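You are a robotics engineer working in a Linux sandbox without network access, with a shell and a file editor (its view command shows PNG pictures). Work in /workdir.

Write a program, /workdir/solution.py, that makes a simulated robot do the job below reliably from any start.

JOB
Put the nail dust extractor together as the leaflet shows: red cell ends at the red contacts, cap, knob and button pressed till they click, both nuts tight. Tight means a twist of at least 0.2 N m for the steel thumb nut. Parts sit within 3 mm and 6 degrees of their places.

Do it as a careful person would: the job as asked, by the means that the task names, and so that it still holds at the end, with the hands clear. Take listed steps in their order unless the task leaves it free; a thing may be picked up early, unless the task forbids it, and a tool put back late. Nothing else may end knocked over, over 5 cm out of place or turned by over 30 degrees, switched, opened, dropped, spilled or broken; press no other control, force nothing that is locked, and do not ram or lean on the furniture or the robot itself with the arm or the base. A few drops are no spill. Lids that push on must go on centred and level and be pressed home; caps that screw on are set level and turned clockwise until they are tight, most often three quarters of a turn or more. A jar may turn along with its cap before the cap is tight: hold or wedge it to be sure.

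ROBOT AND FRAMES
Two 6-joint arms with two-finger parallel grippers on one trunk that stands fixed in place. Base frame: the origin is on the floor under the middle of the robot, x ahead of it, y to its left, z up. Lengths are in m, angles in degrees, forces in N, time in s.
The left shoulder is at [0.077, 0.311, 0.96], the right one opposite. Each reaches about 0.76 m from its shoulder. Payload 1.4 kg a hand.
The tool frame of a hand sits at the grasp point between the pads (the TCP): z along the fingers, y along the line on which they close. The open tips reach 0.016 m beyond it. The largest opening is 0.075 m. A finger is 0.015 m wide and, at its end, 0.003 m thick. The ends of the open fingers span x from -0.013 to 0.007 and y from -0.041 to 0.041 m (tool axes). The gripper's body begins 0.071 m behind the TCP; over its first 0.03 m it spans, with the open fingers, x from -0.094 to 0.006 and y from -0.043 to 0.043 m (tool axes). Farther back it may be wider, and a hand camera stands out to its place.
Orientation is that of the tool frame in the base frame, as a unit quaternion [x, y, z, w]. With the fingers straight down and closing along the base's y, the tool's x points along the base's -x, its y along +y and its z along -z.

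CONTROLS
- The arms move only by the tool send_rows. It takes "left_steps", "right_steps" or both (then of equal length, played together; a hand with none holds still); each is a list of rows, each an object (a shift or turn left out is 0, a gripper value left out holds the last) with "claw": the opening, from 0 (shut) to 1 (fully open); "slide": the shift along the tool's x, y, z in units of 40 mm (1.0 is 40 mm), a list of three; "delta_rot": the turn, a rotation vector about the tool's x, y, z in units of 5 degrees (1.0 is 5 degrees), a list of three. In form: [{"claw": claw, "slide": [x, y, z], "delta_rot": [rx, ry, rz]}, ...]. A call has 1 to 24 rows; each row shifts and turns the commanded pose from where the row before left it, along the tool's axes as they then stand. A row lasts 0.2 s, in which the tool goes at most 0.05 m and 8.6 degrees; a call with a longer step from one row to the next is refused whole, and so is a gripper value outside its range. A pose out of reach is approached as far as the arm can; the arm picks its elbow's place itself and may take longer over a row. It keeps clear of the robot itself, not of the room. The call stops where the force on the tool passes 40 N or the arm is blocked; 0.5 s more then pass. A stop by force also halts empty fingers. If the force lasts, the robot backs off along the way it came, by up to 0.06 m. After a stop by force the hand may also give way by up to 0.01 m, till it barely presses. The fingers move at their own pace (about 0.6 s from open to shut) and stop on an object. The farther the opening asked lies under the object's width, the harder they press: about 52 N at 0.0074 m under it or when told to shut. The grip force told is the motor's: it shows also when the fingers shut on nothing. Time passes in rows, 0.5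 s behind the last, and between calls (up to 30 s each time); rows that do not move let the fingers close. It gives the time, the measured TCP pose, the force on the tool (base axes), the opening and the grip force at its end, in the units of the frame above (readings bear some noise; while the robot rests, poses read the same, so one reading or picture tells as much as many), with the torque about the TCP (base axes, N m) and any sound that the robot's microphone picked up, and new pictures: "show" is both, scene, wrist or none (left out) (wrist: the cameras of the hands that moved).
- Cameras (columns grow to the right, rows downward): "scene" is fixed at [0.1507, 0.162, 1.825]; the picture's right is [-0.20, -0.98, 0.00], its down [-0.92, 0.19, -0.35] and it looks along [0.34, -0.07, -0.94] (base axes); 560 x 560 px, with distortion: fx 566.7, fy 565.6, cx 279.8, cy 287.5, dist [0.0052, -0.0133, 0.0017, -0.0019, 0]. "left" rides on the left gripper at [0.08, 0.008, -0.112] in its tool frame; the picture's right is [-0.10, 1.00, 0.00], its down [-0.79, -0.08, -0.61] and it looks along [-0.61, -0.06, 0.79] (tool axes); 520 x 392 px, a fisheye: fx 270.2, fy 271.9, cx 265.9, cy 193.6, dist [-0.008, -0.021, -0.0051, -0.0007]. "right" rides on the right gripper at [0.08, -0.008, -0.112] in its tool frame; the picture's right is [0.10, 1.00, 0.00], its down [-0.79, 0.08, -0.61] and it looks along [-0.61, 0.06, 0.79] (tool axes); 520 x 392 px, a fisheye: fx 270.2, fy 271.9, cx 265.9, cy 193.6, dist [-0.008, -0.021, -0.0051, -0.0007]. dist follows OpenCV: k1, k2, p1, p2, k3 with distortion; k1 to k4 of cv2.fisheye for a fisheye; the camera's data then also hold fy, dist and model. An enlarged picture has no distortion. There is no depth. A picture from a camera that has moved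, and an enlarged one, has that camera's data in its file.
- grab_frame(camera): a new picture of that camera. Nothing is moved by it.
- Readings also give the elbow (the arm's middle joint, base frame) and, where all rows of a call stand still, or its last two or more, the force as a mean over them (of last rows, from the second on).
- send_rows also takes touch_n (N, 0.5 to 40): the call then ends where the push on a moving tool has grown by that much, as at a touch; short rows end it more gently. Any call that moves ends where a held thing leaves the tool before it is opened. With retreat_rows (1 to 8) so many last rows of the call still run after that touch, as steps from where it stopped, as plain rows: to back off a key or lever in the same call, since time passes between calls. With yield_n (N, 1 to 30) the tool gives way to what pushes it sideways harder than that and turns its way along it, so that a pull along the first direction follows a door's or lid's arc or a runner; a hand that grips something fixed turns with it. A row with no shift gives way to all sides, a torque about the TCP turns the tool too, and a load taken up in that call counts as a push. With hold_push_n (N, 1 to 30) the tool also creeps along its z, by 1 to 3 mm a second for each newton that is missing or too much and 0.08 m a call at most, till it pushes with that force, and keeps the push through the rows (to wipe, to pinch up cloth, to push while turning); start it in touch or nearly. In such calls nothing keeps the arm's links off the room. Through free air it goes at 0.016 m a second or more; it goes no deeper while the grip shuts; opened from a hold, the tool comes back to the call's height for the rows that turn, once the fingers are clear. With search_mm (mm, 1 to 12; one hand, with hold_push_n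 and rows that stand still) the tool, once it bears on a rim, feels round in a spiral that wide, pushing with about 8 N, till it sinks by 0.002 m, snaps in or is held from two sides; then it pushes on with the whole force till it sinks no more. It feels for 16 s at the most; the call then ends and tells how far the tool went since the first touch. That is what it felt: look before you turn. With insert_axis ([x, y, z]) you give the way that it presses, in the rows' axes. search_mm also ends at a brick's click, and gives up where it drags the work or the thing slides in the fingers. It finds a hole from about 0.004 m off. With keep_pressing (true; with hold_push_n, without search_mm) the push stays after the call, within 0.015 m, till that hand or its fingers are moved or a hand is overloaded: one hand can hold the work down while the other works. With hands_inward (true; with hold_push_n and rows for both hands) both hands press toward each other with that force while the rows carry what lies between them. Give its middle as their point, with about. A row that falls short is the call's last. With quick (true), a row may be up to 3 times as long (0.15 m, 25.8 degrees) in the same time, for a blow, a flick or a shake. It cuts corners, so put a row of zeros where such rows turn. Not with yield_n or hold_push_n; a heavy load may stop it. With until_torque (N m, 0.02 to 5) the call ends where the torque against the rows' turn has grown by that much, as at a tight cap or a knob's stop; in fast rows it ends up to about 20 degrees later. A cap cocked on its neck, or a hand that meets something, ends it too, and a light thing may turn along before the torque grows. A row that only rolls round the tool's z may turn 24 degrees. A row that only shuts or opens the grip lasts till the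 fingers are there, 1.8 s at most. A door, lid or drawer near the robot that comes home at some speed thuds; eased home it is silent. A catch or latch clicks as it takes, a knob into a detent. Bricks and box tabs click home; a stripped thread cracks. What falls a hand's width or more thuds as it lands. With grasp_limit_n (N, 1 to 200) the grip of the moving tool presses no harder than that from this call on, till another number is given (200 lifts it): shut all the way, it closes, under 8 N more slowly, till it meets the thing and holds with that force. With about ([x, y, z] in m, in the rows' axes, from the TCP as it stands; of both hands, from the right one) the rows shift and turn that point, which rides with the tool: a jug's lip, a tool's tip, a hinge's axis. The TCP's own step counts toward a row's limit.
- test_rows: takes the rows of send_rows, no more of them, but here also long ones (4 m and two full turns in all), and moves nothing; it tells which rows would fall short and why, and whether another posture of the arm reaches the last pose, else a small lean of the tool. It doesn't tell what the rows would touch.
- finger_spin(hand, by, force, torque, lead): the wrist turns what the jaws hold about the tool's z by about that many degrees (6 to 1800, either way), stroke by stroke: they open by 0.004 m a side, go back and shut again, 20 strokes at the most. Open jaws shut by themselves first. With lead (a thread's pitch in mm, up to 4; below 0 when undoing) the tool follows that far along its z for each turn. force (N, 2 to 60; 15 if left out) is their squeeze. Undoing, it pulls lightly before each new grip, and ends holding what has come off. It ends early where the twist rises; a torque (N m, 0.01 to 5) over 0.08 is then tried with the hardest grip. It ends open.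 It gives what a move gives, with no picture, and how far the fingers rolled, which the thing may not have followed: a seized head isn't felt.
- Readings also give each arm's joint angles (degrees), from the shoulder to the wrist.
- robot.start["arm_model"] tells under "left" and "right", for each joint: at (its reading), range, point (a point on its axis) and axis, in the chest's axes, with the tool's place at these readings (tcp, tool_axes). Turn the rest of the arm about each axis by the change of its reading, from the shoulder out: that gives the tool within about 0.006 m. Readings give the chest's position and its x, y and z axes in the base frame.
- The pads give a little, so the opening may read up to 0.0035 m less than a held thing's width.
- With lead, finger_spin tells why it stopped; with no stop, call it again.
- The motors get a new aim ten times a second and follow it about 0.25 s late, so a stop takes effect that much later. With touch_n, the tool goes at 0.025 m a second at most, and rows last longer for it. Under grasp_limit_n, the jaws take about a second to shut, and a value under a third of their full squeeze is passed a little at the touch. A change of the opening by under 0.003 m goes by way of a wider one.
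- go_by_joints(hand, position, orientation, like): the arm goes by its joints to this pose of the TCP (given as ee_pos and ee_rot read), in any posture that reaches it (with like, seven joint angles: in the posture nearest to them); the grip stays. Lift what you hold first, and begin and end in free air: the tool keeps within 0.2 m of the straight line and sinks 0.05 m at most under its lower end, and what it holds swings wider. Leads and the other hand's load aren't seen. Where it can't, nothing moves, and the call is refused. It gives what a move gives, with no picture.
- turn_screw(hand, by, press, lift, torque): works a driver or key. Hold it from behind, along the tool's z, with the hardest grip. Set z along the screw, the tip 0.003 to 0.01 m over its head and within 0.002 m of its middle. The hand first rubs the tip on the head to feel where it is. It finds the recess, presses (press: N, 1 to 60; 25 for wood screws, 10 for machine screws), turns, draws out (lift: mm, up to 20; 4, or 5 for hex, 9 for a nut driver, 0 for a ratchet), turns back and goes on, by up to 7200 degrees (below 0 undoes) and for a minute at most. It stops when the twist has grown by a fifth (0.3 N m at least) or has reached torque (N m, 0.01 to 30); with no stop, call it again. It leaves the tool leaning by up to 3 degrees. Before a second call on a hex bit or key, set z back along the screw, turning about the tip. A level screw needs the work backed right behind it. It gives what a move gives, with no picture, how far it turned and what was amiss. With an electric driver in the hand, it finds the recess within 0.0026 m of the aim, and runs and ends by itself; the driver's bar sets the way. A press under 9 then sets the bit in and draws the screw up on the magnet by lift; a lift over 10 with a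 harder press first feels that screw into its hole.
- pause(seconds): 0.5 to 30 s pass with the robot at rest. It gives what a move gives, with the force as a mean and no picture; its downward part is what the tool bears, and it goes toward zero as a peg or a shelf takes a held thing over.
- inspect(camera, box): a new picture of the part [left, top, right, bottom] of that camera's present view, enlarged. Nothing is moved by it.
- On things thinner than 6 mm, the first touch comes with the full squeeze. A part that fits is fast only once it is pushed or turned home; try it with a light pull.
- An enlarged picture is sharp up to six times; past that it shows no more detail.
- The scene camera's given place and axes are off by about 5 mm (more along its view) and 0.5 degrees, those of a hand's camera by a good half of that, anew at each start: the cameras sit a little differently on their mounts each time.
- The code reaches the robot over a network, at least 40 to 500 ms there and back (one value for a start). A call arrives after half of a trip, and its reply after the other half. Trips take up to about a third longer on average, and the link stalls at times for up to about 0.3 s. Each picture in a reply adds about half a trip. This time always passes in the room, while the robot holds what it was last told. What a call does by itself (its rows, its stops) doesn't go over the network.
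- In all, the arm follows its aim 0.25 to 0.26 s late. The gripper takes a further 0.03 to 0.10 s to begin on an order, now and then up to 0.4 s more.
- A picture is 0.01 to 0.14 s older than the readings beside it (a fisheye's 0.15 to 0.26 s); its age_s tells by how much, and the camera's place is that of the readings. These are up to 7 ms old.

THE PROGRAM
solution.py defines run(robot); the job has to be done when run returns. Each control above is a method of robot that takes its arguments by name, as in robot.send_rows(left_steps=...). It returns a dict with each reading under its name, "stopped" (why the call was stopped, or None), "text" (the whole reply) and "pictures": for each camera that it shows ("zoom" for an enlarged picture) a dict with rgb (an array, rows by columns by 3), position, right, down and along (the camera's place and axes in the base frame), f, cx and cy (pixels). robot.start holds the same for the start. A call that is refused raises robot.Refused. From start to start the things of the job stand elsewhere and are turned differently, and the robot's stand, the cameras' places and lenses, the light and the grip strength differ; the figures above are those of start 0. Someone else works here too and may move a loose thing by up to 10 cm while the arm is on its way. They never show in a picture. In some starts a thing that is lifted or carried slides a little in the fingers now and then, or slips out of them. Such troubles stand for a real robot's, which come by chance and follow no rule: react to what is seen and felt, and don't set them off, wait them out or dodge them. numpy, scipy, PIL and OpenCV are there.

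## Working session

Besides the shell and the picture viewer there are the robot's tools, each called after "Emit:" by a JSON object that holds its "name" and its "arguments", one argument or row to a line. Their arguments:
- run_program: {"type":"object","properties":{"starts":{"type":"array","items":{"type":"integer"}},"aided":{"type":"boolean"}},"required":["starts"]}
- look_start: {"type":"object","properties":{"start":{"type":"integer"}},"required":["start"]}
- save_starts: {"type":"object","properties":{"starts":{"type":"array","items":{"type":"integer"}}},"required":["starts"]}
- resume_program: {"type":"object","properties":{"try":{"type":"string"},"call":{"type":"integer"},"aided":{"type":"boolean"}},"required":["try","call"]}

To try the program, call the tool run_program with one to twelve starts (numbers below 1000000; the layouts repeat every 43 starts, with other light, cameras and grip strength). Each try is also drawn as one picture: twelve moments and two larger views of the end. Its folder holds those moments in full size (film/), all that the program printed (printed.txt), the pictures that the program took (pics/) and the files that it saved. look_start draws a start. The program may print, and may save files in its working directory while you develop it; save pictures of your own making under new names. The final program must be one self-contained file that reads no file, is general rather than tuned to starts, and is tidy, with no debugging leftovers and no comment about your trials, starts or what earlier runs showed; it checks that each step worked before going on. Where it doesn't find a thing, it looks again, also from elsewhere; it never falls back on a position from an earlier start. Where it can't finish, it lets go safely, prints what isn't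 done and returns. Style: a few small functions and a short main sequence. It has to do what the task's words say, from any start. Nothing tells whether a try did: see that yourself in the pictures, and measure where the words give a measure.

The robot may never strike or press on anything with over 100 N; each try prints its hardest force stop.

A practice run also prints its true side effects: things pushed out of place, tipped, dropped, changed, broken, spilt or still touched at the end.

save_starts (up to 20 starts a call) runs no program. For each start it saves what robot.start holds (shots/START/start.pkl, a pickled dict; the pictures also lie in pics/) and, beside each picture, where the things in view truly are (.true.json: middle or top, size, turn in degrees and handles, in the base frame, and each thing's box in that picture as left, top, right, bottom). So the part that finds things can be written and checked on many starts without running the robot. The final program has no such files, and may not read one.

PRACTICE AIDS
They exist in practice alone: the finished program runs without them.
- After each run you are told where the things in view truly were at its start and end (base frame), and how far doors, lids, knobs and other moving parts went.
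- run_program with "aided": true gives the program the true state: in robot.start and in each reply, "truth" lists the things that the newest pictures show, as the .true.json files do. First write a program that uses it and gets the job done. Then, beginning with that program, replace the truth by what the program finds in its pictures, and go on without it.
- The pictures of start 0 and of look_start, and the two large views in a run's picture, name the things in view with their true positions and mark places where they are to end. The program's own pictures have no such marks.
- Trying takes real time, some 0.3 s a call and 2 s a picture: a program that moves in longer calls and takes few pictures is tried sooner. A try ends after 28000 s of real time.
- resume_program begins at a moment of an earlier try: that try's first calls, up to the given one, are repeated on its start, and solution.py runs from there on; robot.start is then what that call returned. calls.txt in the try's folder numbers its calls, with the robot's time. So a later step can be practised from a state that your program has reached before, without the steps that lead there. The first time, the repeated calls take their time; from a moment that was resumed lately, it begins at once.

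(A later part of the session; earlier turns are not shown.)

```bash
cd /workdir; cat src/e_bench.py src/f_plan.py
```

```text
# ---------------------------------------------------------------- the bench

FLIP = spot(90, yaw=180)  # the fan box looks the same when the housing is turned about it
PARKS = [(0.27, 0.36, 0.99), (0.2, 0.52, 1.0), (0.3, 0.2, 1.0)]


class Bench:
    """The arms, and what is known of the things in front of them."""

    def __init__(self, robot):
        self.robot, self.calibration = robot, Calibration()
        self.arms = {side: Arm(robot, side, self.calibration) for side in SIGN}
        self.loose, self.placed, self.shape, self.surroundings, self.surveys = [], {}, HOUSING, [], 0
        self.mat = self.home = np.eye(4)  # home: where the housing stood at first
        self.mishaps = []  # the tool poses that have not worked in this step, each with a cost

    @property
    def housing(self):
        return self.calibration.housing

    def level(self, points, margin=0):
        """The height of the mat or of the table under each point."""
        return MAT_TOP - MAT_THICKNESS * np.any(np.abs(apply(inv(self.mat), points)[:, :2]) > MAT_HALF + margin, axis=1)

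    def height(self, points, margin=0):
        return (points[:, 2] - self.level(points, margin)).min()

    def depth(self, shape, pose):
        """How far a part seems to lie under the surface that bears it."""
        return max(-self.height(apply(pose, shape.points), -7 * MM), 0)

    def adjust_mat(self, view, centre):
        """Shifts the mat to where a close picture of a place on the table shows its edges."""
        points = centre + grid(60, 60, 2)
        points = points[view.covers(points) & ~view.blocked(points)]
        points[:, 2] = MAT_TOP - MAT_THICKNESS + 0.5 * MM
        votes = np.where(view.tones(points) @ [-1, 1, 0] > 0.12, 1, -0.4) if len(points) else []

        def agreement(T):
            return MAT.hides(apply(inv(T), view.eye), apply(inv(T), points)) @ votes - 2 * norm((T - self.mat)[:3, 3]) / MM

        for axis in np.eye(2):
            self.mat = max((self.mat @ spot(*axis * shift) for shift in range(-16, 17)), key=agreement)

    def tipped(self, shape, pose):
        """The poses in which a small part may lean on the mat's edge."""
        place = apply(inv(self.mat), pose[:3, 3])[:2]
        beyond = np.abs(place) - MAT_HALF
        axis = np.cross([0, 0, 1], self.mat[:3, beyond.argmax()]) * np.sign(place[beyond.argmax()])
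        middle = spot(z=shape.height / MM / 2)
        for tilt in (16, 32) if abs(beyond.max()) < shape.radius + 6 * MM and shape.radius < 0.03 else ():
            T = frame((pose @ middle)[:3, 3], rot(*axis * tilt * DEG) @ rot(z=yaw_of(pose))) @ inv(middle)
            yield raised(T, MAT_TOP - MAT_THICKNESS - apply(T, shape.points)[:, 2].min())

    def distrust(self, poses):
        """A cost for each tool pose that is like one which has not worked."""
        return sum(cost * (norm(poses[:, :3, 3] - T[:3, 3], axis=1) < 0.02) * (norm(poses[:, :3, :3] - T[:3, :3], axis=(1, 2)) < 0.4)
                   for T, cost in self.mishaps)

    @property
    def assembly(self):
        return self.shape, self.housing

    def obstacles(self, but=None):
        things = [self.assembly] * (but is None or but.kind.shape is not self.shape)
        things += [(part.kind.shape, part.pose) for part in self.loose if part is not but]
        return things + [(shape, self.mat) for shape in self.surroundings]

    def set_placed(self, placed):
        """Notes the steps that are done, each with its part's pose in the housing."""
        self.placed = placed
        self.shape = Shape(HOUSING.solids + [solid for step, T in placed.items() for solid in set_at(step.kind.shape, T)])
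        self.shape.tag = ('solids', self.shape.solids)  # dbg

    def headroom(self, arm, goal):
        """The height at which the hand clears all that lies on its way to a goal."""
        return TRAVEL_HEIGHT if norm((goal - arm.pose)[:2, 3]) > 0.03 or norm(offset(goal, arm.pose)[3:]) > 20 * DEG else 0

    def make_room(self, worker):
        """Parks all but one arm."""
        for arm in self.arms.values():
            if arm is not worker and norm((arm.pose - park_pose(arm))[:3, 3]) > 0.04:
                arm.travel(park_pose(arm))


def park_pose(arm, place=PARKS[0]):
    return hand_pose(np.array(place) * [1, SIGN[arm.side], 1], 15 * SIGN[arm.side])


def grid(x, y, spacing, z=0):
    """Points over a rectangle with these half sides."""
    return np.array(list(product(range(-x, x + 1, spacing), range(-y, y + 1, spacing), [z]))) * MM


def green(view, points):
    """The share of the points at which the picture shows the mat's colour."""
    return np.mean(view.tones(points) @ [-1, 1, 0] > 0.12)


def stands_out(view, T):
    """Grows as the mat shows round a housing at T, and not through it."""
    ring = grid(130, 100, 10)
    ring = ring[np.any(np.abs(ring[:, :2]) > [0.125, 0.095], axis=1) & ~HOUSING.hides(apply(inv(T), view.eye), ring, 3 * MM)]
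    return green(view, apply(T, ring)) - 2 * green(view, apply(T, grid(105, 75, 15, 10)))


def find_housing(view):
    """The likeliest pose of the housing anywhere in front of the robot, with its score."""
    found, starts = [], []
    for anchor in (spot(x, y, MAT_TOP / MM) for x, y in product((380, 460, 540), (-80, 20, 120))):
        chart = Chart(view, facing(view, anchor[:3, 3]), 0.26, 3 * MM)
        for score, T in search(HOUSING, [anchor @ spot(yaw=yaw) for yaw in range(0, 360, 6)], chart)[:20]:
            ray = T[:3, 3] - view.eye
            found.append((score, frame(view.eye + ray * (MAT_TOP - view.eye[2]) / ray[2], T[:3, :3])))
    for _, T in sorted(found, key=lambda pair: -pair[0] - 0.15 * stands_out(view, pair[1])):
        if len(starts) < 5 and all(norm(offset(T, other) * [1, 1, 0, 0, 0, 0.15]) > 0.03 for other in starts):
            starts.append(T)
    fits = [fit(HOUSING, P, [view], spread([20, 20, 10], [0.7, 0.7, 5]), (5, 3, 2, 1.2)) for T in starts for P in (T, T @ FLIP)]
    return max(((seen.support + 0.3 * stands_out(view, seen.pose), seen.pose) for seen in fits), key=lambda pair: pair[0])


def spot_housing(bench):
    """Finds the housing roughly in the scene camera, moving the arms if they hide it."""
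    sightings, size = [], bench.robot.start["pictures"]["scene"]["rgb"].shape
    for place in PARKS:
        for arm in bench.arms.values():
            arm.jump(park_pose(arm, place if arm.side == "left" else PARKS[0]))
        picture = bench.robot.inspect(camera="scene", box=[0, 0, size[1], size[0]])["pictures"]["zoom"]
        view = View(picture, camera_pose(picture))
        sightings.append((*find_housing(view), view))
        note("scene", sightings[-1][0], sightings[-1][1][:3, 3] * 1e3, yaw_of(sightings[-1][1]) / DEG); keep("scene", view, [(HOUSING, sightings[-1][1])])  # dbg
        if sightings[-1][0] > 0.7:
            break
    return max(sightings, key=lambda sighting: sighting[0])[1:]


def spot_mat(view, housing):
    """Finds the green mat under the housing."""
    middle = frame(housing[:3, 3])
    found = search(MAT, [middle @ spot(yaw=yaw) for yaw in range(-2, 3)], Chart(view, middle, 0.56, 4 * MM), 8)
    _, T = max(found, key=lambda pair: pair[0] + green(view, apply(pair[1], grid(140, 380, 10))))
    seen = fit(MAT, T, [view], spread([10, 10, 0.5], [0.3, 0.3, 1]), (3, 2, 1.2))
    note("mat", seen.support, seen.pose[:3, 3] * 1e3, yaw_of(seen.pose) / DEG); keep("mat", view, [(MAT, seen.pose)])  # dbg
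    return seen.pose


def spot_surroundings(view, mat):
    """The wall, and the leaflet at that place along the mat where the picture shows the most print."""
    across = np.arange(-400, 401, 4)
    points = apply(mat, np.array([[[200 + 0.6 * z, y, z] for y in across] for z in range(20, 220, 4)]) * MM)
    ink = np.abs(cv2.Laplacian(np.log(sample(view.smooth, view.project(points))).mean(2), -1)) > 0.04
    ink = np.where(view.covers(points), ink, ink.mean()).mean(0)
    y = across[52 + np.convolve(ink, np.ones(105), "valid").argmax()]
    return [Shape([solid], 40 * MM) for solid in (LEAFLET + [0, y * MM, 0], WALL)]


def viewpoint(arm, centre, distance, yaw=0, tilt=-15, default=None):
    """A pose from which the camera sees a place past the fingertips, as steeply as the arm allows."""
    way = centre - BASE[arm.side]
    for ahead, lean, nearer, share in product((0, 0.025, 0.05, 0.08), range(tilt, 50, 5), (0, 0.04), (1, 0.5, 0)):
        T = hand_pose(centre + [ahead, 0, 0], share * np.arctan2(way[1], way[0]) / DEG + yaw, lean)
        T = T @ frame((distance - nearer) * np.array([np.sin(18 * DEG), 0, -np.cos(18 * DEG)]) - arm.mount[:3, 3])
        if arm.joints(T)[1] > 6 * DEG and T[0, 3] > 0.24 and (T @ arm.mount)[0, 3] > 0.16 and T[2, 3] > 0.89:
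            return T
    return default


def sight_housing(bench, arm, view):
    """Fits the housing in a picture and learns from it; gives its pose as this hand finds it here, or None."""
    before, calibration = arm.pose, bench.calibration
    _, cov = calibration.expect(arm.side, arm.q)
    if np.sqrt(np.trace(cov[:3, :3])) > 4 * MM:
        seen, flipped = (refit(bench.shape, T, view, apply(T, np.array([0, 0, 0.03])), 0.16, 0.11, cov, range(-12, 13, 3))
                         for T in (bench.housing, bench.housing @ FLIP))
        if flipped.support > max(seen.support, 0.4):
            calibration.housing, seen = bench.housing @ FLIP, flipped
    else:
        seen = fit(bench.shape, bench.housing, [view], cov, (10, 5, 2.5, 1.2))
    note("housing", arm.side, seen.support, offset(seen.pose, bench.housing) * U, "sd", np.sqrt(np.diag(cov)) * U); keep("housing", view, [(bench.shape, seen.pose)], prior=bench.housing, cov=cov, q=arm.q, side=arm.side)  # dbg
    if seen.support < 0.4:
        return None
    calibration.update(arm.side, arm.q, seen)
    return arm.pose @ inv(before) @ seen.pose


def calibrate_mount(arm):
    """Finds where the camera truly sits on the hand, from the outline of the open fingers."""
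    fits, tips = [], np.array([0, 0, 0.005])
    arm.set_grip(WIDEST)
    for x, y in ((0.3, 0.3), (0.4, 0.4), (0.36, 0.2), (0.42, 0.3)):
        arm.travel(hand_pose((x, y * SIGN[arm.side], 0.95), 0, 10))
        view = arm.look(apply(arm.pose, tips), 0.056)
        view.pose, view.eye, view.blockers = arm.mount, arm.mount[:3, 3], []
        fits.append(refit(OPEN_FINGERS, np.eye(4), view, tips, 0.06, 0.012, spread(3, 0.1)))
        note("mount", arm.side, fits[-1].support, offset(fits[-1].pose, np.eye(4)) * U); keep("fingers", view, [(OPEN_FINGERS, fits[-1].pose)])  # dbg
        if fits[-1].support > 0.62:
            break
    arm.mount = inv(max(fits, key=lambda f: f.support).pose) @ arm.mount
    arm.set_grip(0)


def calibrate(bench, arm):
    """Shows the housing to the hand's camera from several postures; False if it isn't seen."""
    middle, sightings = bench.housing[:3, 3] + [0, 0, 0.03], 0
    for distance, yaw, tilt in ((0.33, 0, -10), (0.3, -50, 10), (0.25, 0, 25), (0.28, 50, -5), (0.33, 20, 15), (0.26, -20, 0)):
        T = viewpoint(arm, middle, distance, yaw, tilt)
        if T is not None and sightings < 4:
            arm.travel(T)
            sightings += sight_housing(bench, arm, arm.look(middle, 0.16)) is not None
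    return sightings >= 3


def seek_housing(bench, arm):
    """Looks for the housing with a hand's camera, and calibrates the arm on it."""
    for x, y in (0.45, 0.03), (0.5, 0.1 * SIGN[arm.side]), (0.4, -0.05 * SIGN[arm.side]):
        centre = np.array([x, y, MAT_TOP])
        arm.travel(viewpoint(arm, centre, 0.4, default=park_pose(arm)))
        bench.calibration.expect_at(find_housing(arm.look(centre, 0.3))[1])
        if calibrate(bench, arm):
            return
    raise Trouble(f"the {arm.side} camera does not find the housing")


def survey(bench, arm, tiles):
    """Pictures of the table on this arm's side of the housing, each with the place that it shows."""
    views = []
    bench.make_room(arm)
    arm.set_grip(0)
    for x, y, distance, yaw in ((*tile, 0.37, 0)[:4] for tile in tiles):
        centre = np.array([bench.mat[0, 3] + x, bench.housing[1, 3] + y * SIGN[arm.side], MAT_TOP - 2 * MM])
        T = viewpoint(arm, centre, distance, yaw * SIGN[arm.side])
        if T is None: note("no viewpoint", centre)  # dbg
        if T is not None:
            arm.travel(T)
            views.append((arm.look(centre, 0.17), centre))
            views[-1][0].blockers.append(bench.assembly)
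            keep("survey", views[-1][0], centre=centre, housing=bench.housing)  # dbg
    if not bench.surveys:
        arm.white = np.median([np.log(np.percentile(view.smooth, 90, axis=(0, 1))) for view, _ in views], axis=0)
    for view, _ in views:
        view.white = arm.white
    return views


TILES = [[(-0.14, 0), (-0.12, 0.2), (0.1, 0.2), (0.1, 0.43), (-0.12, 0.43)],
         [(-0.12, 0.1), (0.15, 0.08, 0.32, -50), (0, 0.16), (0.14, 0.32), (0, 0.35), (0, 0.52), (-0.15, 0.32)]]


def take_stock(bench):
    """Finds the parts that are still loose, from other viewpoints each time."""
    views = [view for arm in bench.arms.values() for view in survey(bench, arm, TILES[bench.surveys % 2])]
    bench.loose = [part for part in bench.loose if part.overlaps(*bench.assembly)]
    bench.surveys += 1
    before = bench.mat  # dbg
    bench.mat = fit(MAT, bench.mat, [view for view, _ in views], spread([4, 4, 0.01], [0.001, 0.001, 0.5]), (10, 5, 3)).pose
    note("mat refined", offset(bench.mat, before) * U)  # dbg
    for kind in KINDS:
        count = sum(step.kind is kind for step in STEPS) - sum(thing.kind is kind for thing in [*bench.placed, *bench.loose])
        found = [guess for view, centre in views for guess in guesses(kind, view, centre, 0.19)] if count else []
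        bench.loose += best_parts(bench, kind, found, bench.obstacles(), count, 4 + 4 * count)
    note("stock", [(p.kind.name, (p.place * 1e3).round().tolist(), round(p.score, 2)) for p in bench.loose])  # dbg


def set_up(bench):
    housing, view = spot_housing(bench)
    mat = spot_mat(view, housing)
    bench.surroundings = spot_surroundings(view, mat)
    bench.calibration.expect_at(housing)
    for arm in bench.arms.values():
        bench.make_room(arm)
        calibrate_mount(arm)
        if not calibrate(bench, arm):
            seek_housing(bench, arm)
    shift = ((bench.housing - housing) @ spot(45))[:2, 3]  # the scene camera's error
    place = mat[:2, 3] + shift * (norm(shift) < 0.07)
    bench.mat, bench.home = frame((*place, MAT_TOP), rot(z=yaw_of(mat))), bench.housing
# ---------------------------------------------------------------- planning a grasp

PAD = np.array([[x, 0, z] for z in range(17) for x in range(-7 - (16 - z) // 2, 7)]) * MM


@lru_cache(None)
def hold_pose(kind, grip, tilt):
    """The tool's pose in the part's frame, with the pads' share that bears on the part centred on it."""
    (yaw, shift, _), (low, high) = grip, np.array(kind.band) * MM
    T = hand_pose((0, 0, 0), 0, tilt)
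    pad = apply(T, PAD)
    bearing = pad[pad[:, 2] < pad[:, 2].min() + high - low]
< truncated lines 289-293 >
...ring[:, 2].min())) @ T


def strain(arm, poses):
    """How awkward each pose and the way down to it are for the arm; infinite if out of reach."""
    total = 0
    for height, margin in (0, 4 * DEG), (0.02, 2 * DEG):
        q, spare = arm.joints(raised(poses, height))
        elbow, wrist, lean, roll = np.abs(q.T[2:]) / DEG
        awkward = [np.maximum(48 - elbow, 0) / 9, np.maximum(wrist - 72, 0) / 12, lean / 45, (lean / 50) ** 2, roll / 110]
        total += np.where(spare > margin, np.sum(np.square(awkward), 0), np.inf) / 2
    return total


def crowding(bench, arm, T, opening):
    """Grows as the hand comes near the robot's body; infinite if it meets that, or its camera the table."""
    gap = min(body_gap(forward(arm.side, arm.joints(raised(T, height))[0]), opening) + swerve
              for height, swerve in ((0, 0), (0.012, 0), (0.04, 0.018), (0.09, 0.018)))
    fits = gap > 10 * MM and bench.height(apply(T, CAMERA.points)) > 6 * MM
    return 3 * max(1 - gap / 0.04, 0) + 6 * max(1 - gap / 0.02, 0) if fits else np.inf


def clears(T, opening, obstacles, gap):
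    """Whether the hand at T keeps so many mm from all of the obstacles."""
    hand = gripper_shape(round(opening))
    for shape, pose in obstacles:
        if norm(pose[:2, 3] - T[:2, 3]) < shape.radius + 0.2:
            place = inv(pose) @ T
            for solid, other, P, room in (shape, hand, place, gap), (hand, shape, inv(place), gap), (shape, CAMERA, place, gap + 5):
                if solid.gap(apply(P, other.points), room * MM) < 0.99 * room * MM:
                    return False
    return True


def out_of_sight(bench, arm, T, pose):
    """Whether the deck or the housing hides a part at some pose from the hand at T."""
    eye, middle = (T @ arm.mount)[:3, 3], pose[None, :3, 3]
    return DECK.hides(eye, middle, 8 * MM)[0] or HOUSING.hides(*(apply(inv(bench.housing), p) for p in (eye, middle)), -8 * MM)[0]


class Holds:
    """The ways in which the hands can hold a part that is at some pose."""

    def __init__(self, bench, part, pose, seated=False):
        self.bench, self.part, self.kind, self.pose, self.seated = bench, part, part.kind, pose, seated
        self.obstacles = bench.obstacles(part)
        self.bottom = -bench.depth(self.kind.shape, pose) - 0.5 * MM
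        self.room = ((16, 3), (10, 2), (5, 0.5)) if seated else ((24, 5), (16, 4), (10, 3), (7, 2))
        self.ways, self.known = {}, {}
        tilts = range(-30, 50, 5)
        if part.askew:
            tilts = [*range(-120, -30, 15), *tilts, *range(60, 121, 15)]
            pose = pose @ frame(R=rot(z=np.arctan2(pose[2, 1], pose[2, 0])))
        for way in product(bench.arms.values(), self.kind.grips, tilts):
            poses = pose @ self.kind.turns @ hold_pose(self.kind, *way[1:])
            costs = strain(way[0], poses) + bench.distrust(poses)
            self.ways[way] = [(costs[i], poses[i]) for i in np.argsort(costs) if costs[i] < np.inf]

    @cached_property
    def least(self):
        """The cost of the handiest way."""
        cost = np.inf
        for way in sorted(self.ways, key=self.floor):
            cost = min(cost, self.best(way)[0]) if self.floor(way) + 0.5 < cost else cost
        return cost

    def floor(self, way):
        return self.ways[way][0][0] if self.ways.get(way) else np.inf

    def options(self, way):
        """For a way to hold it: the costs, tool poses and openings with which the hand fits in."""
        arm, (_, _, width), _ = way
        for cost, T in self.ways[way]:
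            cost += crowding(self.bench, arm, T, min(width + 24, WIDEST))
            if cost == np.inf:
                continue
            for rank, (extra, gap) in enumerate(self.room):
                opening = min(width + extra, WIDEST)
                if (self.bench.height(apply(T, gripper_shape(round(opening)).points), 4 * MM) > self.bottom
                        and clears(T, opening, self.obstacles, gap)):
                    yield cost + 0.3 * rank ** 2 + 3 * out_of_sight(self.bench, arm, T, self.pose), T, opening
                    break

    def best(self, way):
        if way not in self.known:
            self.known[way] = min(islice(self.options(way), 3), key=lambda option: option[0], default=(np.inf, None, None))
        return self.known[way]


@dataclass
class Plan:
    cost: float
    arm: Arm = None
    part: Part = None
    width: float = 0
    hold: np.ndarray = None  # the tool's pose on the part
    pick: np.ndarray = None  # the tool's pose in the room, and its opening there
    opening: float = 0
    put: np.ndarray = None
    release: float = 0
    action: str = "rest"
    way: tuple = None  # the arm, the grip and the tilt
    goal: Holds = None
    end: np.ndarray = None  # where a shove should leave the part
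    grasp: np.ndarray = None  # the tool's pose on the part before the fingers have turned it straight


def cheapest(plans):
    return min(plans, key=lambda plan: plan.cost, default=Plan(np.inf))


def plan_move(source, goal):
    """The handiest way to hold a part both where it is and where it is to go."""
    def fixed(way):
        return min(((way[2] - 5) / 22) ** 2, 5) + 0.3 * min(source.kind.grips.index(way[1]), 3)

    plan = Plan(np.inf)
    for way in sorted(source.ways, key=lambda w: fixed(w) + source.floor(w) + goal.floor(w)):
        if fixed(way) + source.floor(way) + goal.floor(way) >= plan.cost:
            break
        if goal.best(way)[0] < np.inf:
            (a, *pick), (b, *put) = source.best(way), goal.best(way)
            if fixed(way) + a + b < plan.cost:
                plan = Plan(fixed(way) + a + b, way[0], source.part, way[1][2], hold_pose(source.kind, *way[1:]), *pick, *put,
                            "seat" if goal.seated else "rest", way, goal)
    return plan


def room_round(bench, part, T):
    """How far a part at T keeps from the other things and from the table's edge."""
    kind = part.kind
    gaps = [apply(T, kind.shape.points)[:, 0].min() - (bench.mat[0, 3] - 0.21)]
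    for shape, pose in bench.obstacles(part):
        if norm(pose[:2, 3] - T[:2, 3]) < shape.radius + kind.shape.radius + 0.03:
            inside = Part(kind, T).overlaps(shape, pose) or pose is not bench.mat and Part(kind, pose).overlaps(kind.shape, T)
            gaps.append(-1 if inside else min(shape.gap(apply(inv(pose) @ T, kind.shape.points[::4])),
                                              kind.shape.gap(apply(inv(T) @ pose, shape.points[::2]))))
    return min(gaps)


def skew_holds(bench, part):
    """The holds that turn an oblong part a little on the table as the fingers close."""
    kind = part.kind
    pivots = {tuple((turn @ spot(yaw=yaw) @ spot(shift))[:3, 3].round(3)) for turn in kind.turns for yaw, shift, _ in kind.grips}
    for pivot, yaw in product(sorted(pivots) if kind.symmetry < 3 else [], (17, -17)):
        T = part.pose @ frame(pivot) @ spot(yaw=yaw) @ inv(frame(pivot))
        if room_round(bench, part, T) > 2 * MM:
            holds = Holds(bench, part, T)
            holds.obstacles, holds.room = holds.obstacles + [(kind.shape, part.pose)], ((30, 2.5),)
            yield holds


def free_spots(bench, part):
    """Level poses on the table with room for a part, from the middle of the arms' reach outward."""
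    kind, taken = part.kind, np.empty((0, 3))
    places = sorted(product(range(240, 600, 20), range(-440, 441, 20)), key=lambda p: np.hypot(p[0] - 380, abs(p[1]) * 0.5 - 60))
    for (x, y), yaw in product(places, range(0, 360 // kind.symmetry, 30)):
        if np.any(norm((taken - [x, y, yaw]) / [50, 50, 1], axis=1) < 1):
            continue
        T = spot(x, y, MAT_TOP / MM, yaw)
        middle, whole = (bench.level(apply(T, drum(r, 0, 1, n=8)[0])) for r in (25, kind.shape.radius / MM + 12))
        T[2, 3] = middle.min()
        if middle.min() == whole.max() and room_round(bench, part, T) > 12 * MM:
            taken = np.vstack([taken, [x, y, yaw]])
            yield T


def plan_righting(source, T):
    """A move that leaves a part leaning so that it tips level at T, or else lying so that this can follow."""
    bench, part, shape = source.bench, source.part, source.kind.shape
    leaning = [Holds(bench, part, T @ frame((0, 0, shape.radius / 2), rot(z=yaw * DEG) @ rot(y=30 * DEG))) for yaw in range(0, 360, 45)]
    plans = [cheapest(plan_move(source, goal) for goal in leaning)]
    for pose in on_its_side(shape, T) if plans[0].cost > 16 else []:
        lying = Holds(bench, part, pose)
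        plans.append(plan_move(source, lying))
        plans[-1].cost += cheapest(plan_move(lying, goal) for goal in leaning if plans[-1].cost < np.inf).cost + 2
    return cheapest(plans)


def plan_rest(source, goal):
    """A move to a place on the table from which the part can be taken to its goal."""
    bench, part, best = source.bench, source.part, Plan(np.inf)
    for count, T in enumerate(free_spots(bench, part) if source.least + goal.least < np.inf else []):
        middle = Holds(bench, part, T)
        plan = plan_move(source, middle)
        if plan.cost > 10 and part.askew:
            plan = cheapest([plan, plan_righting(source, T)])
        if plan.cost < best.cost:
            plan.cost += plan_move(middle, goal).cost + 2
            best = cheapest([best, plan])
        if best.cost < count * (4 if part.askew else 0.25) + 5 or count > (20 if part.askew else 250):
            break
    return best


def shoved(part, point, way, distance):
    """The poses through which a part slides when a point of it is pushed along the table."""
    poses, local, drag = [part.pose], apply(inv(part.pose), point), (0.6 * part.kind.shape.radius) ** 2
    for _ in range(5):
        lever = (apply(poses[-1], local) - poses[-1][:3, 3]) * [1, 1, 0]
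        shift = (drag * way + lever * (lever @ way)) / (drag + lever @ lever) * distance / 5
        poses.append(moved(poses[-1], np.r_[shift, np.cross(lever, shift) / drag]))
    return poses


def shove_hand(bench, part, point, way, distance):
    """The handiest plan to push a point of a part with the shut fingers, their tips at the point's height."""
    options, hand, obstacles = [], gripper_shape(0), bench.obstacles(part)
    for arm, yaw, lean in product(bench.arms.values(), range(0, 360, 30), range(-30, 46, 10)):
        R = rot(*unit(np.cross(point - BASE[arm.side], [0, 0, 1])) * lean * DEG) @ hand_pose(point, yaw)[:3, :3]
        T = frame(point - [0, 0, (hand.points @ R[2]).min()], R)
        T[:2, 3] -= R[:2, 2] * 14 * MM
        poses = np.array([frame(way * s) @ T for s in (-0.02, distance)])
        options.append(((strain(arm, poses) + bench.distrust(poses)).sum() + (lean / 25) ** 2, arm, T))
    for cost, arm, T in sorted(options, key=lambda option: option[0])[:40]:
        starts = (frame(-way * back * MM) @ T for back in range(10, 36, 3))
        start = next((S for S in starts if clears(S, 0, [(part.kind.shape, part.pose)], 4)), None)
        if cost < np.inf and start is not None:
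            end = frame(way * (distance + 6 * MM)) @ start
            cost += crowding(bench, arm, start, 0) + crowding(bench, arm, end, 0) + norm((start - T)[:3, 3]) / 0.008
            if cost < np.inf and all(clears(S, 0, obstacles, 3) for S in (start, (start + end) / 2, end)):
                return Plan(cost, arm, part, 0, inv(part.pose) @ start, start, 0, end, 0, "shove")
    return Plan(np.inf)


def plan_push(bench, part, worth, headings, distance, height, room):
    """Of the pushes along the table that keep so much room round a part, the one that is worth the most."""
    hull, options = part.kind.shape.hull[:, 0] * MM, []
    for heading, share in product(headings, (0, 0.7, -0.7) if part.kind.shape.radius > 0.02 else (0,)):
        R = rot(z=heading * DEG)
        line = np.linspace([-0.13, 0, 0], [0, 0, 0], 131) + [0, share * (hull @ R[:2, 1]).max(), 0]
        entry = next(p for p in line @ R.T if p @ R[:, 0] > -MM or cv2.pointPolygonTest(part.kind.shape.hull, p[:2] / MM, False) >= 0)
        point, way = apply(part.pose, entry), unit(part.pose[:3, :3] @ R[:, 0] * [1, 1, 0])
        point[2] = bench.level(point + np.outer([-0.02, 0, distance], way)).max() + height
        path = shoved(part, point, way, distance)
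        steps = [bench.level(apply(T, np.c_[hull, hull[:, 0] * 0])).max() for T in path]
        if max(steps) == steps[0] and all(room_round(bench, part, T) > room for T in path[1:]):
            options.append((worth(path[-1]), point, way, path[-1]))
    best = Plan(np.inf)
    for cost, point, way, end in sorted(options, key=lambda option: option[0]):
        if cost < best.cost:
            plan = shove_hand(bench, part, point, way, distance)
            plan.cost, plan.end = cost + plan.cost / 3, end
            best = cheapest([best, plan])
    return best


def plan_shove(bench, part):
    """A push that brings a part to where it can be taken, or at least nearer the middle of an arm's reach."""
    def remoteness(T):
        return min(abs(norm((T[:3, 3] - base)[:2]) - 0.38) for base in BASE.values())

    def worth(T):
        return min(Holds(bench, part, T).least, 6 if remoteness(T) < remoteness(part.pose) else np.inf) + 30 * remoteness(T)

    return plan_push(bench, part, worth, range(0, 360, 30), 0.045, 3 * MM, min(room_round(bench, part, part.pose) - MM, 5 * MM))


def plan_shift(bench, step, parts):
    """A small push to the housing, where that keeps a seat or a part out of reach."""
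    def worth(T):
        change = offset(T, bench.home)
        if norm(change[:3]) > 0.04 or norm(change[3:]) > 22 * DEG:
            return np.inf
        trial = copy(bench)
        trial.calibration = copy(bench.calibration)
        trial.calibration.housing = T
        return (8 + Holds(trial, parts[0], raised(T @ step.seat, step.drop * MM), seated=True).least
                + min(Holds(trial, part, part.pose).least for part in parts))

    housing = Part(Kind("housing", bench.shape), bench.housing)
    plan = plan_push(bench, housing, worth, range(0, 360, 90), 0.036, 0.018, 3 * MM)
    return plan if plan.cost < np.inf else plan_push(bench, housing, worth, range(0, 360, 90), 0.036, 0.018, -0.02)


def plan_nudge(bench, part, seat):
    """A push on that side of a filter which has stayed on the rim of its pocket."""
    outward = np.sign((inv(seat) @ bench.housing)[1, 3] * -1)
    sides = [([59, 0], [0, 9]), ([-59, 0], [0, 9]), ([0, 27 * outward], [25, 0])]
    middle, along = (np.array([*v, 0]) * MM for v in max(sides, key=lambda s: apply(part.pose, np.array([*s[0], 0]) * MM)[2]))
    plans, doubt = [], len(bench.mishaps) + abs(yaw_of(inv(seat) @ part.pose)) / DEG - 2
    for share in (0, 1, -1):
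        point = np.r_[apply(part.pose, middle + share * along)[:2], seat[2, 3] + 12.5 * MM]
        plans.append(shove_hand(bench, part, point, -seat[:3, :3] @ unit(middle), 10 * MM))
        plans[-1].cost, plans[-1].end, plans[-1].action = plans[-1].cost / 3 + doubt, seat, "nudge"
    return cheapest(plans)
```

```bash
cd /workdir; cat src/g_move.py src/h_fit.py
```

```text
# ---------------------------------------------------------------- taking parts and putting them down

def close_up(arm, kind, T, blockers):
    view = arm.look(apply(T, np.array([0, 0, kind.shape.height / 2])), kind.shape.radius + 0.012)
    view.blockers += blockers
    return view


def refine(kind, starts, view, cov, slide=18, enough=0.55):
    """Fits a part from each of some poses in turn, until the fit is good enough."""
    best = Fit(starts[0], 0.0, cov)
    for T in starts:
        if best.support < enough:
            best = max(best, fit_part(kind, T, view, cov, 2.5, slide), key=lambda f: f.support)
    tag = sys._getframe(1).f_code.co_name; note(tag, kind.name, best.support, offset(best.pose, starts[0]) * U, "shown", share_shown(kind, starts[0], view), "sd", np.sqrt(np.diag(best.cov)) * U); keep(tag + " " + kind.name, view, [(kind.shape, best.pose)], prior=starts[0], cov=cov)  # dbg
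    return best


def check_place(bench, arm, part, doubt):
    """Corrects a part's pose by a close picture, unless little of it shows; False if it isn't there."""
    view = close_up(arm, part.kind, part.pose, [bench.assembly])
    seen = refine(part.kind, [part.pose], view, doubt)
    if share_shown(part.kind, part.pose, view) < 0.25:
        return True
    if seen.support > 0.37:
        part.pose = levelled(seen.pose)
    return seen.support > 0.37


def relocate(bench, arm, part, reach):
    """Looks for a part within reach of where it was; False if it isn't there."""
    kind, centre = part.kind, np.r_[part.place[:2], max(part.place[2], MAT_TOP) - 2 * MM]
    view = arm.look(centre + [0, 0, kind.shape.height / 2], kind.shape.radius + reach)
    view.blockers.append(bench.assembly)
    before = bench.mat  # dbg
    if centre[2] < MAT_TOP + 0.015 and kind.shape.radius < 0.026:
        bench.adjust_mat(view, centre)
    if norm((before - bench.mat)[:3, 3]) > MM: note("mat adjusted", (bench.mat - before)[:2, 3] / MM)  # dbg
    taken = [(p.kind.shape, p.pose) for p in bench.loose if p is not part]
    stayed = examine(bench, kind, part.pose, view)
    stayed.score += 0.05
    found = best_parts(bench, kind, guesses(kind, view, centre, reach + 0.01), taken, 1, 3) + [stayed] * int(stayed.score > LIKELY)
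    keep("relocate " + kind.name, view, [(kind.shape, p.pose) for p in found], prior=part.pose)  # dbg
    if found:
        best = max(found, key=lambda p: p.score)
        note("relocated", kind.name, best.score, offset(nearest_turn(kind, best.pose, part.pose), part.pose) * U, "z", best.place[2] * 1e3, "tilt", tilt_of(best.pose) / DEG)  # dbg
        part.pose = levelled(nearest_turn(kind, best.pose, part.pose))
    return bool(found)


def look_round(bench, arm, part):
    """Looks for a part that is not where it was from farther off, and forgets it if it isn't seen."""
    T = viewpoint(arm, part.place, 0.33)
    if T is not None:
        arm.set_grip(0)
        arm.travel(T)
    if not relocate(bench, arm, part, 0.13):
        note("lost", part.kind.name)  # dbg
        bench.loose.remove(part)


def close_in(bench, plan):
    """Brings the open hand over the part; False if that doesn't lie as the plan had it."""
    arm, part, kind = plan.arm, plan.part, plan.part.kind
    planned = part.pose = nearest_turn(kind, part.pose, plan.pick @ inv(plan.hold))
    plan.grasp = inv(planned) @ plan.pick

    def as_planned():
        change = offset(part.pose, planned)
        hand = apply(part.pose @ plan.grasp, gripper_shape(round(plan.opening)).points)
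        return (norm(change[:3]) < 10 * MM and norm(change[3:]) < 7 * DEG
                and bench.height(hand, MM) > -bench.depth(kind.shape, part.pose) - 3 * MM)

    over = raised(plan.pick, 0.1)
    if out_of_sight(bench, arm, over, part.pose):
        over = viewpoint(arm, part.place, 0.33, default=over)
    arm.set_grip(plan.opening)
    arm.travel(over, bench.headroom(arm, over))
    found = relocate(bench, arm, part, 0.025)
    if found and as_planned():
        arm.travel(raised(part.pose @ plan.grasp, max(kind.shape.height, 0.02) + 0.012), bench.headroom(arm, plan.pick))
        found = check_place(bench, arm, part, spread(2.5, 3))
    if not found:
        look_round(bench, arm, part)
    return found and as_planned()


def hover(arm, goal, gap=8 * MM):
    """Goes to where the shoulder alone lowers the tool by about that gap to the goal."""
    q = arm.leaning(goal)
    arm.go(arm.pose_at(q - np.eye(6)[1] * arm.swing(gap, q)), 0.008)


def settle(arm, goal, point):
    """Lowers the hand from just over a goal till a point of it is in its place."""
    extra = 0
    for within in np.array([1.1, 1.2, 1.3, 1.5, 1.8, 2.2, 2.6, 3]) * MM:
        angle, shoulder = arm.mend(goal, point, within), arm.q[1]
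        if angle < -1.3 * arm.swing(within):
            arm.sink(angle - arm.swing(5 * MM))
        elif angle > arm.swing(within):
            arm.sink(max(angle + extra, 0.05 * DEG))
            extra += 0.7 * (shoulder + angle - arm.q[1])
            if extra > DEG:
                break
        else:
            note("settled", offset(arm.pose, goal) * U)  # dbg
            return
    raise Trouble("the hand does not get to its place")


def shove(plan):
    arm, start = plan.arm, plan.part.pose @ plan.hold
    arm.set_grip(0)
    hover(arm, start)
    settle(arm, start, np.array([0, 0, 0.014]))
    plan.part.pose = plan.end
    arm.drive(start @ inv(plan.pick) @ plan.put)
    arm.go(frame(unit((plan.pick - plan.put)[:3, 3]) * 0.008 + [0, 0, 0.035]) @ arm.pose, 0.008)


def study_hold(bench, plan):
    """Finds how the part sits in the fingers, where it may have slid or swung."""
    arm = plan.arm
    kind, T, axis = plan.part.kind, arm.pose @ arm.held, arm.pose[:3, 1]
    if arm.opening < plan.width / 2:
        raise Trouble(f"the {kind.name} has slipped out of the fingers")
    starts = [moved(T, np.r_[0, 0, -slide * MM, axis * swing * DEG]) for slide, swing in product((0, 5), (0, 10, -10))]
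    view = close_up(arm, kind, T, [bench.assembly] if kind is not FILTER else [])
    if share_shown(kind, T, view) < 0.2:
        return
    seen = refine(kind, starts, view, spread(2, 3))
    held = inv(arm.pose) @ frame(0.005 * (seen.pose[:3, 3] - view.eye)) @ seen.pose  # blur makes it look nearer
    if seen.support < 0.35 or tilt_of(plan.hold @ held) > 16 * DEG:
        raise Trouble(f"the {kind.name} does not sit well in the fingers")
    arm.held = held


def pick_up(bench, plan):
    arm, part, kind = plan.arm, plan.part, plan.part.kind
    middle = np.array([0, 0, np.mean(kind.band) * MM])
    arm.set_grip(plan.opening)
    hover(arm, part.pose @ plan.grasp)
    if not check_place(bench, arm, part, spread([2, 2, 1.5], 2)):
        raise Trouble(f"the {kind.name} is not between the fingers")
    settle(arm, part.pose @ plan.grasp, apply(inv(plan.hold), middle))
    held = inv(arm.pose) @ part.pose @ plan.grasp @ inv(plan.hold)
    arm.set_grip(0)
    note("closed", arm.opening, plan.width)  # dbg
    if abs(arm.opening + 1.2 - plan.width) > 3:
        raise Trouble(f"the fingers have missed the {kind.name}")
    held[1, 3] -= apply(held, middle)[1]
    arm.load, arm.held = kind, held
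    bench.loose.remove(part)
    arm.rise(0.03)
    study_hold(bench, plan)


def let_go(bench, plan, opening):
    """Leaves the part where it is and lifts the fingers clear."""
    arm = plan.arm
    plan.part.pose, arm.load = levelled(arm.pose @ arm.held), None
    bench.loose.append(plan.part)
    arm.set_grip(opening)
    arm.withdraw(0.05)


def lower(arm, height):
    """Lowers the part in the hand towards a height till it bears on something."""
    for _ in range(4):
        before = arm.pose[2, 3]
        arm.sink(arm.swing(max((arm.pose @ arm.held)[2, 3] - height, 0) + 3 * MM))
        if before - arm.pose[2, 3] < 1.5 * MM:
            break


def put_down(bench, plan, place, opening):
    """Sets the part in the hand on the table."""
    arm = plan.arm
    arm.travel(raised(place, 0.025) @ inv(arm.held), bench.headroom(arm, place))
    with suppress(Trouble):
        study_hold(bench, plan)
    hover(arm, place @ inv(arm.held))
    lower(arm, place[2, 3])
    note("put down", offset(arm.pose @ arm.held, place) * U)  # dbg
    let_go(bench, plan, opening)
# ---------------------------------------------------------------- fitting parts

PECKS = [(0, 0), (0, 0), (1.3, 0), (-1.3, 0), (2.5, 0), (0.5, 1.2), (0.5, -1.2), (-2.5, 0)]  # mm along and across the sight
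THREAD = 5.5 * MM  # how far over its seat a nut stands when it has just taken
LEDGE = 78.7 * MM  # just over the frame's middle bar


def wide_view(bench, arm, blockers=()):
    view = arm.look(apply(bench.housing, np.array([0, 0, 0.04])), 0.13)
    view.blockers += blockers
    return view


def study_housing(bench, arm, blockers=()):
    """The housing's pose as this hand finds it here, even if it has been moved."""
    view = wide_view(bench, arm, blockers)
    housing = sight_housing(bench, arm, view)
    if housing is None:
        bench.calibration.loosen(40, 8)
        housing = sight_housing(bench, arm, view)
    if housing is None:
        raise Trouble("the housing is not seen")
    return housing


def shift_housing(bench, plan):
    arm = plan.arm
    arm.travel(raised(plan.pick, 0.1))
    plan.part.pose = study_housing(bench, arm)
    try:
        shove(plan)
    finally:
        bench.calibration.housing = plan.part.pose
        bench.calibration.loosen(15, 8)
    arm.travel(viewpoint(arm, plan.end[:3, 3], 0.3, default=raised(arm.pose, 0.08)))
    study_housing(bench, arm)


def nudge(bench, plan):
    arm, place = plan.arm, inv(bench.housing) @ plan.part.pose
    arm.set_grip(0)
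    arm.travel(raised(plan.pick, 0.06))
    plan.part.pose = study_housing(bench, arm, [(plan.part.kind.shape, plan.part.pose)]) @ place
    shove(plan)


def study_seat(bench, arm, step, housing):
    """Finds the seat in a picture of the whole housing and a close one."""
    wide = wide_view(bench, arm, [(step.kind.shape, arm.pose @ arm.held)])
    close = arm.look(raised(housing @ step.seat, step.entry * MM / 2)[:3, 3], step.kind.shape.radius + 0.025)
    close.blockers = wide.blockers
    seen = fit(bench.shape, housing, [wide, close], spread(2, 0.3), (7, 3.5, 2, 1.3))
    note("seat", seen.support, offset(seen.pose @ step.seat, housing @ step.seat) * U); keep("seat wide", wide, [(bench.shape, seen.pose)]); first = seen.pose  # dbg
    if step.guide:
        seen = fit(step.guide, seen.pose, [close], spread([0.45, 0.45, 0.05], [0.02, 0.02, 0.3]), (5, 2.5, 1.5))
        note("guide", seen.support, offset(seen.pose @ step.seat, first @ step.seat) * U)  # dbg
    keep("seat", close, [(step.guide or bench.shape, seen.pose), (step.kind.shape, arm.pose @ arm.held)])  # dbg
    return nearest_turn(step.kind, seen.pose @ step.seat, arm.pose @ arm.held)


def line_up(bench, arm, step, housing, peck):
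    """Brings the part to just over its seat; gives that and the shoulder's turn down to the entry."""
    seat = nearest_turn(step.kind, housing @ step.seat, arm.pose @ arm.held)
    sight = unit((seat - arm.pose @ arm.mount)[:3, 3] * [1, 1, 0])
    shift = frame((peck[0] * sight + peck[1] * np.cross([0, 0, 1], sight) + [0, 0, step.entry]) * MM)
    hover(arm, shift @ seat @ inv(arm.held))
    for _ in range(3):
        seat, before = study_seat(bench, arm, step, housing), arm.q
        angle = arm.mend(shift @ seat @ inv(arm.held), arm.held[:3, 3], 0.5 * MM)
        if arm.q is before:
            break
    return seat, angle


def height_over(arm, seat):
    """How many mm the part in the hand stands over its seat."""
    note("   at", offset(arm.pose @ arm.held, seat) * U)  # dbg
    return (arm.pose @ arm.held - seat)[2, 3] / MM


def enter(arm, step, seat, angle):
    """Lowers the part by that turn of the shoulder and on into what guides it; False if it bears on that."""
    arm.sink(angle + arm.swing(4 * MM))
    for force in 6, 12:
        if height_over(arm, seat) > step.entry - 3:
            arm.push(arm.held[:3, 3], force)
    return height_over(arm, seat) < step.entry - 3


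def press_in(bench, plan, step, seat, angle):
    """Lowers the part into its seat and presses it home; False if it doesn't go in."""
    arm, point = plan.arm, plan.arm.held[:3, 3]
    if not enter(arm, step, seat, angle):
        return False
    arm.play(arm.lead(arm.line(arm.pose, seat @ inv(arm.held), 0.004)))
    arm.rest()
    for force in (10, 18, 28) if step.clicks else (6, 11):
        arm.push(point, force)
        if arm.clicks > 0 if step.clicks else height_over(arm, seat) < 2.5:
            step.clicks and height_over(arm, seat)  # dbg
            return True
    return not step.clicks and height_over(arm, seat) < min(step.entry / 3, 7)  # it slides the rest when let go


def hold_over(bench, plan, step, seat, angle):
    """Lowers a filter as far as the fingers fit, to be dropped into its pocket from there."""
    arm = plan.arm
    tips = apply(step.seat @ inv(arm.held), gripper_shape(round(plan.width)).points)[:, 2].min()
    arm.sink(angle - arm.swing(LEDGE - tips - step.entry * MM))
    settle(arm, raised(seat, LEDGE - tips) @ inv(arm.held), arm.held[:3, 3])
    height_over(arm, seat)  # dbg
    return True


def start_thread(bench, plan, step, seat, angle):
    """Lowers a nut over the tip of its stud and gives it a first turn; False if it bears on the stud."""
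    arm, point = plan.arm, plan.arm.held[:3, 3]
    if not enter(arm, step, seat, angle):
        return False
    arm.push(point, 5)
    height_over(arm, seat)  # dbg
    twist(arm, point, min(plan.goal.runs(plan.way)[0].span, 90), 0.25)
    return True


def insert(bench, plan, step):
    """Takes the part in the hand to its seat, trying round about it till it goes in."""
    arm, kind, seat = plan.arm, step.kind, raised(plan.put @ inv(plan.hold), -step.drop * MM)
    finish, arm.clicks = {FILTER: hold_over, NUT: start_thread}.get(kind, press_in), 0
    arm.travel(raised(seat, (step.entry + 25) * MM) @ inv(arm.held), bench.headroom(arm, seat @ inv(arm.held)))
    for peck in PECKS:
        study_hold(bench, plan)
        housing = study_housing(bench, arm, [(kind.shape, arm.pose @ arm.held)])
        seat, angle = line_up(bench, arm, step, housing, peck)
        if finish(bench, plan, step, seat, angle):
            return
        keep("missed", arm.look(apply(arm.pose, arm.held[:3, 3]), kind.shape.radius + 0.02), [(kind.shape, arm.pose @ arm.held), (bench.shape, housing)])  # dbg
        arm.rise((step.entry + 14 - height_over(arm, seat)) * MM)
    raise Trouble(f"the {kind.name} does not go in")


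def check_seat(bench, arm, part, step):
    """Looks at a part that has been left at its seat, and notes it as fitted unless it lies high or askew."""
    kind = step.kind
    arm.set_grip(WIDEST)
    housing = study_housing(bench, arm, [(kind.shape, part.pose)])
    seat = raised(nearest_turn(kind, housing @ step.seat, part.pose), THREAD if kind is NUT else 0)
    view = close_up(arm, kind, seat, [(bench.shape, housing)])
    turns = [seat @ spot(yaw=yaw) for yaw in ((0, 13, 26, 39) if kind is FAN else (0,))]
    firm = spread([1, 1, 1.5 if kind is NUT else 0.15], [0.08, 0.08, 5 if kind is FAN else 1])
    seated = refine(kind, turns, view, firm, slide=0, enough=1)
    free = refine(kind, [raised(seated.pose, height * MM) for height in (0, 4, 8)], view, spread([1.5, 1.5, 3], 4), 8, enough=1)
    astray = norm(apply(free.pose, kind.shape.points) - apply(seated.pose, kind.shape.points), axis=1).max()
    note("rise", astray / MM, seated.support, free.support)  # dbg
    if seated.support < 0.33 or (astray > 3 * MM and seated.support < 0.78 * free.support):
        part.pose = free.pose
    else:
        bench.loose.remove(part)
        yaw = yaw_of(inv(housing @ step.seat) @ seated.pose) / DEG if kind is FAN else 0
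        bench.set_placed({**bench.placed, step: step.seat @ spot(yaw=yaw)})
```

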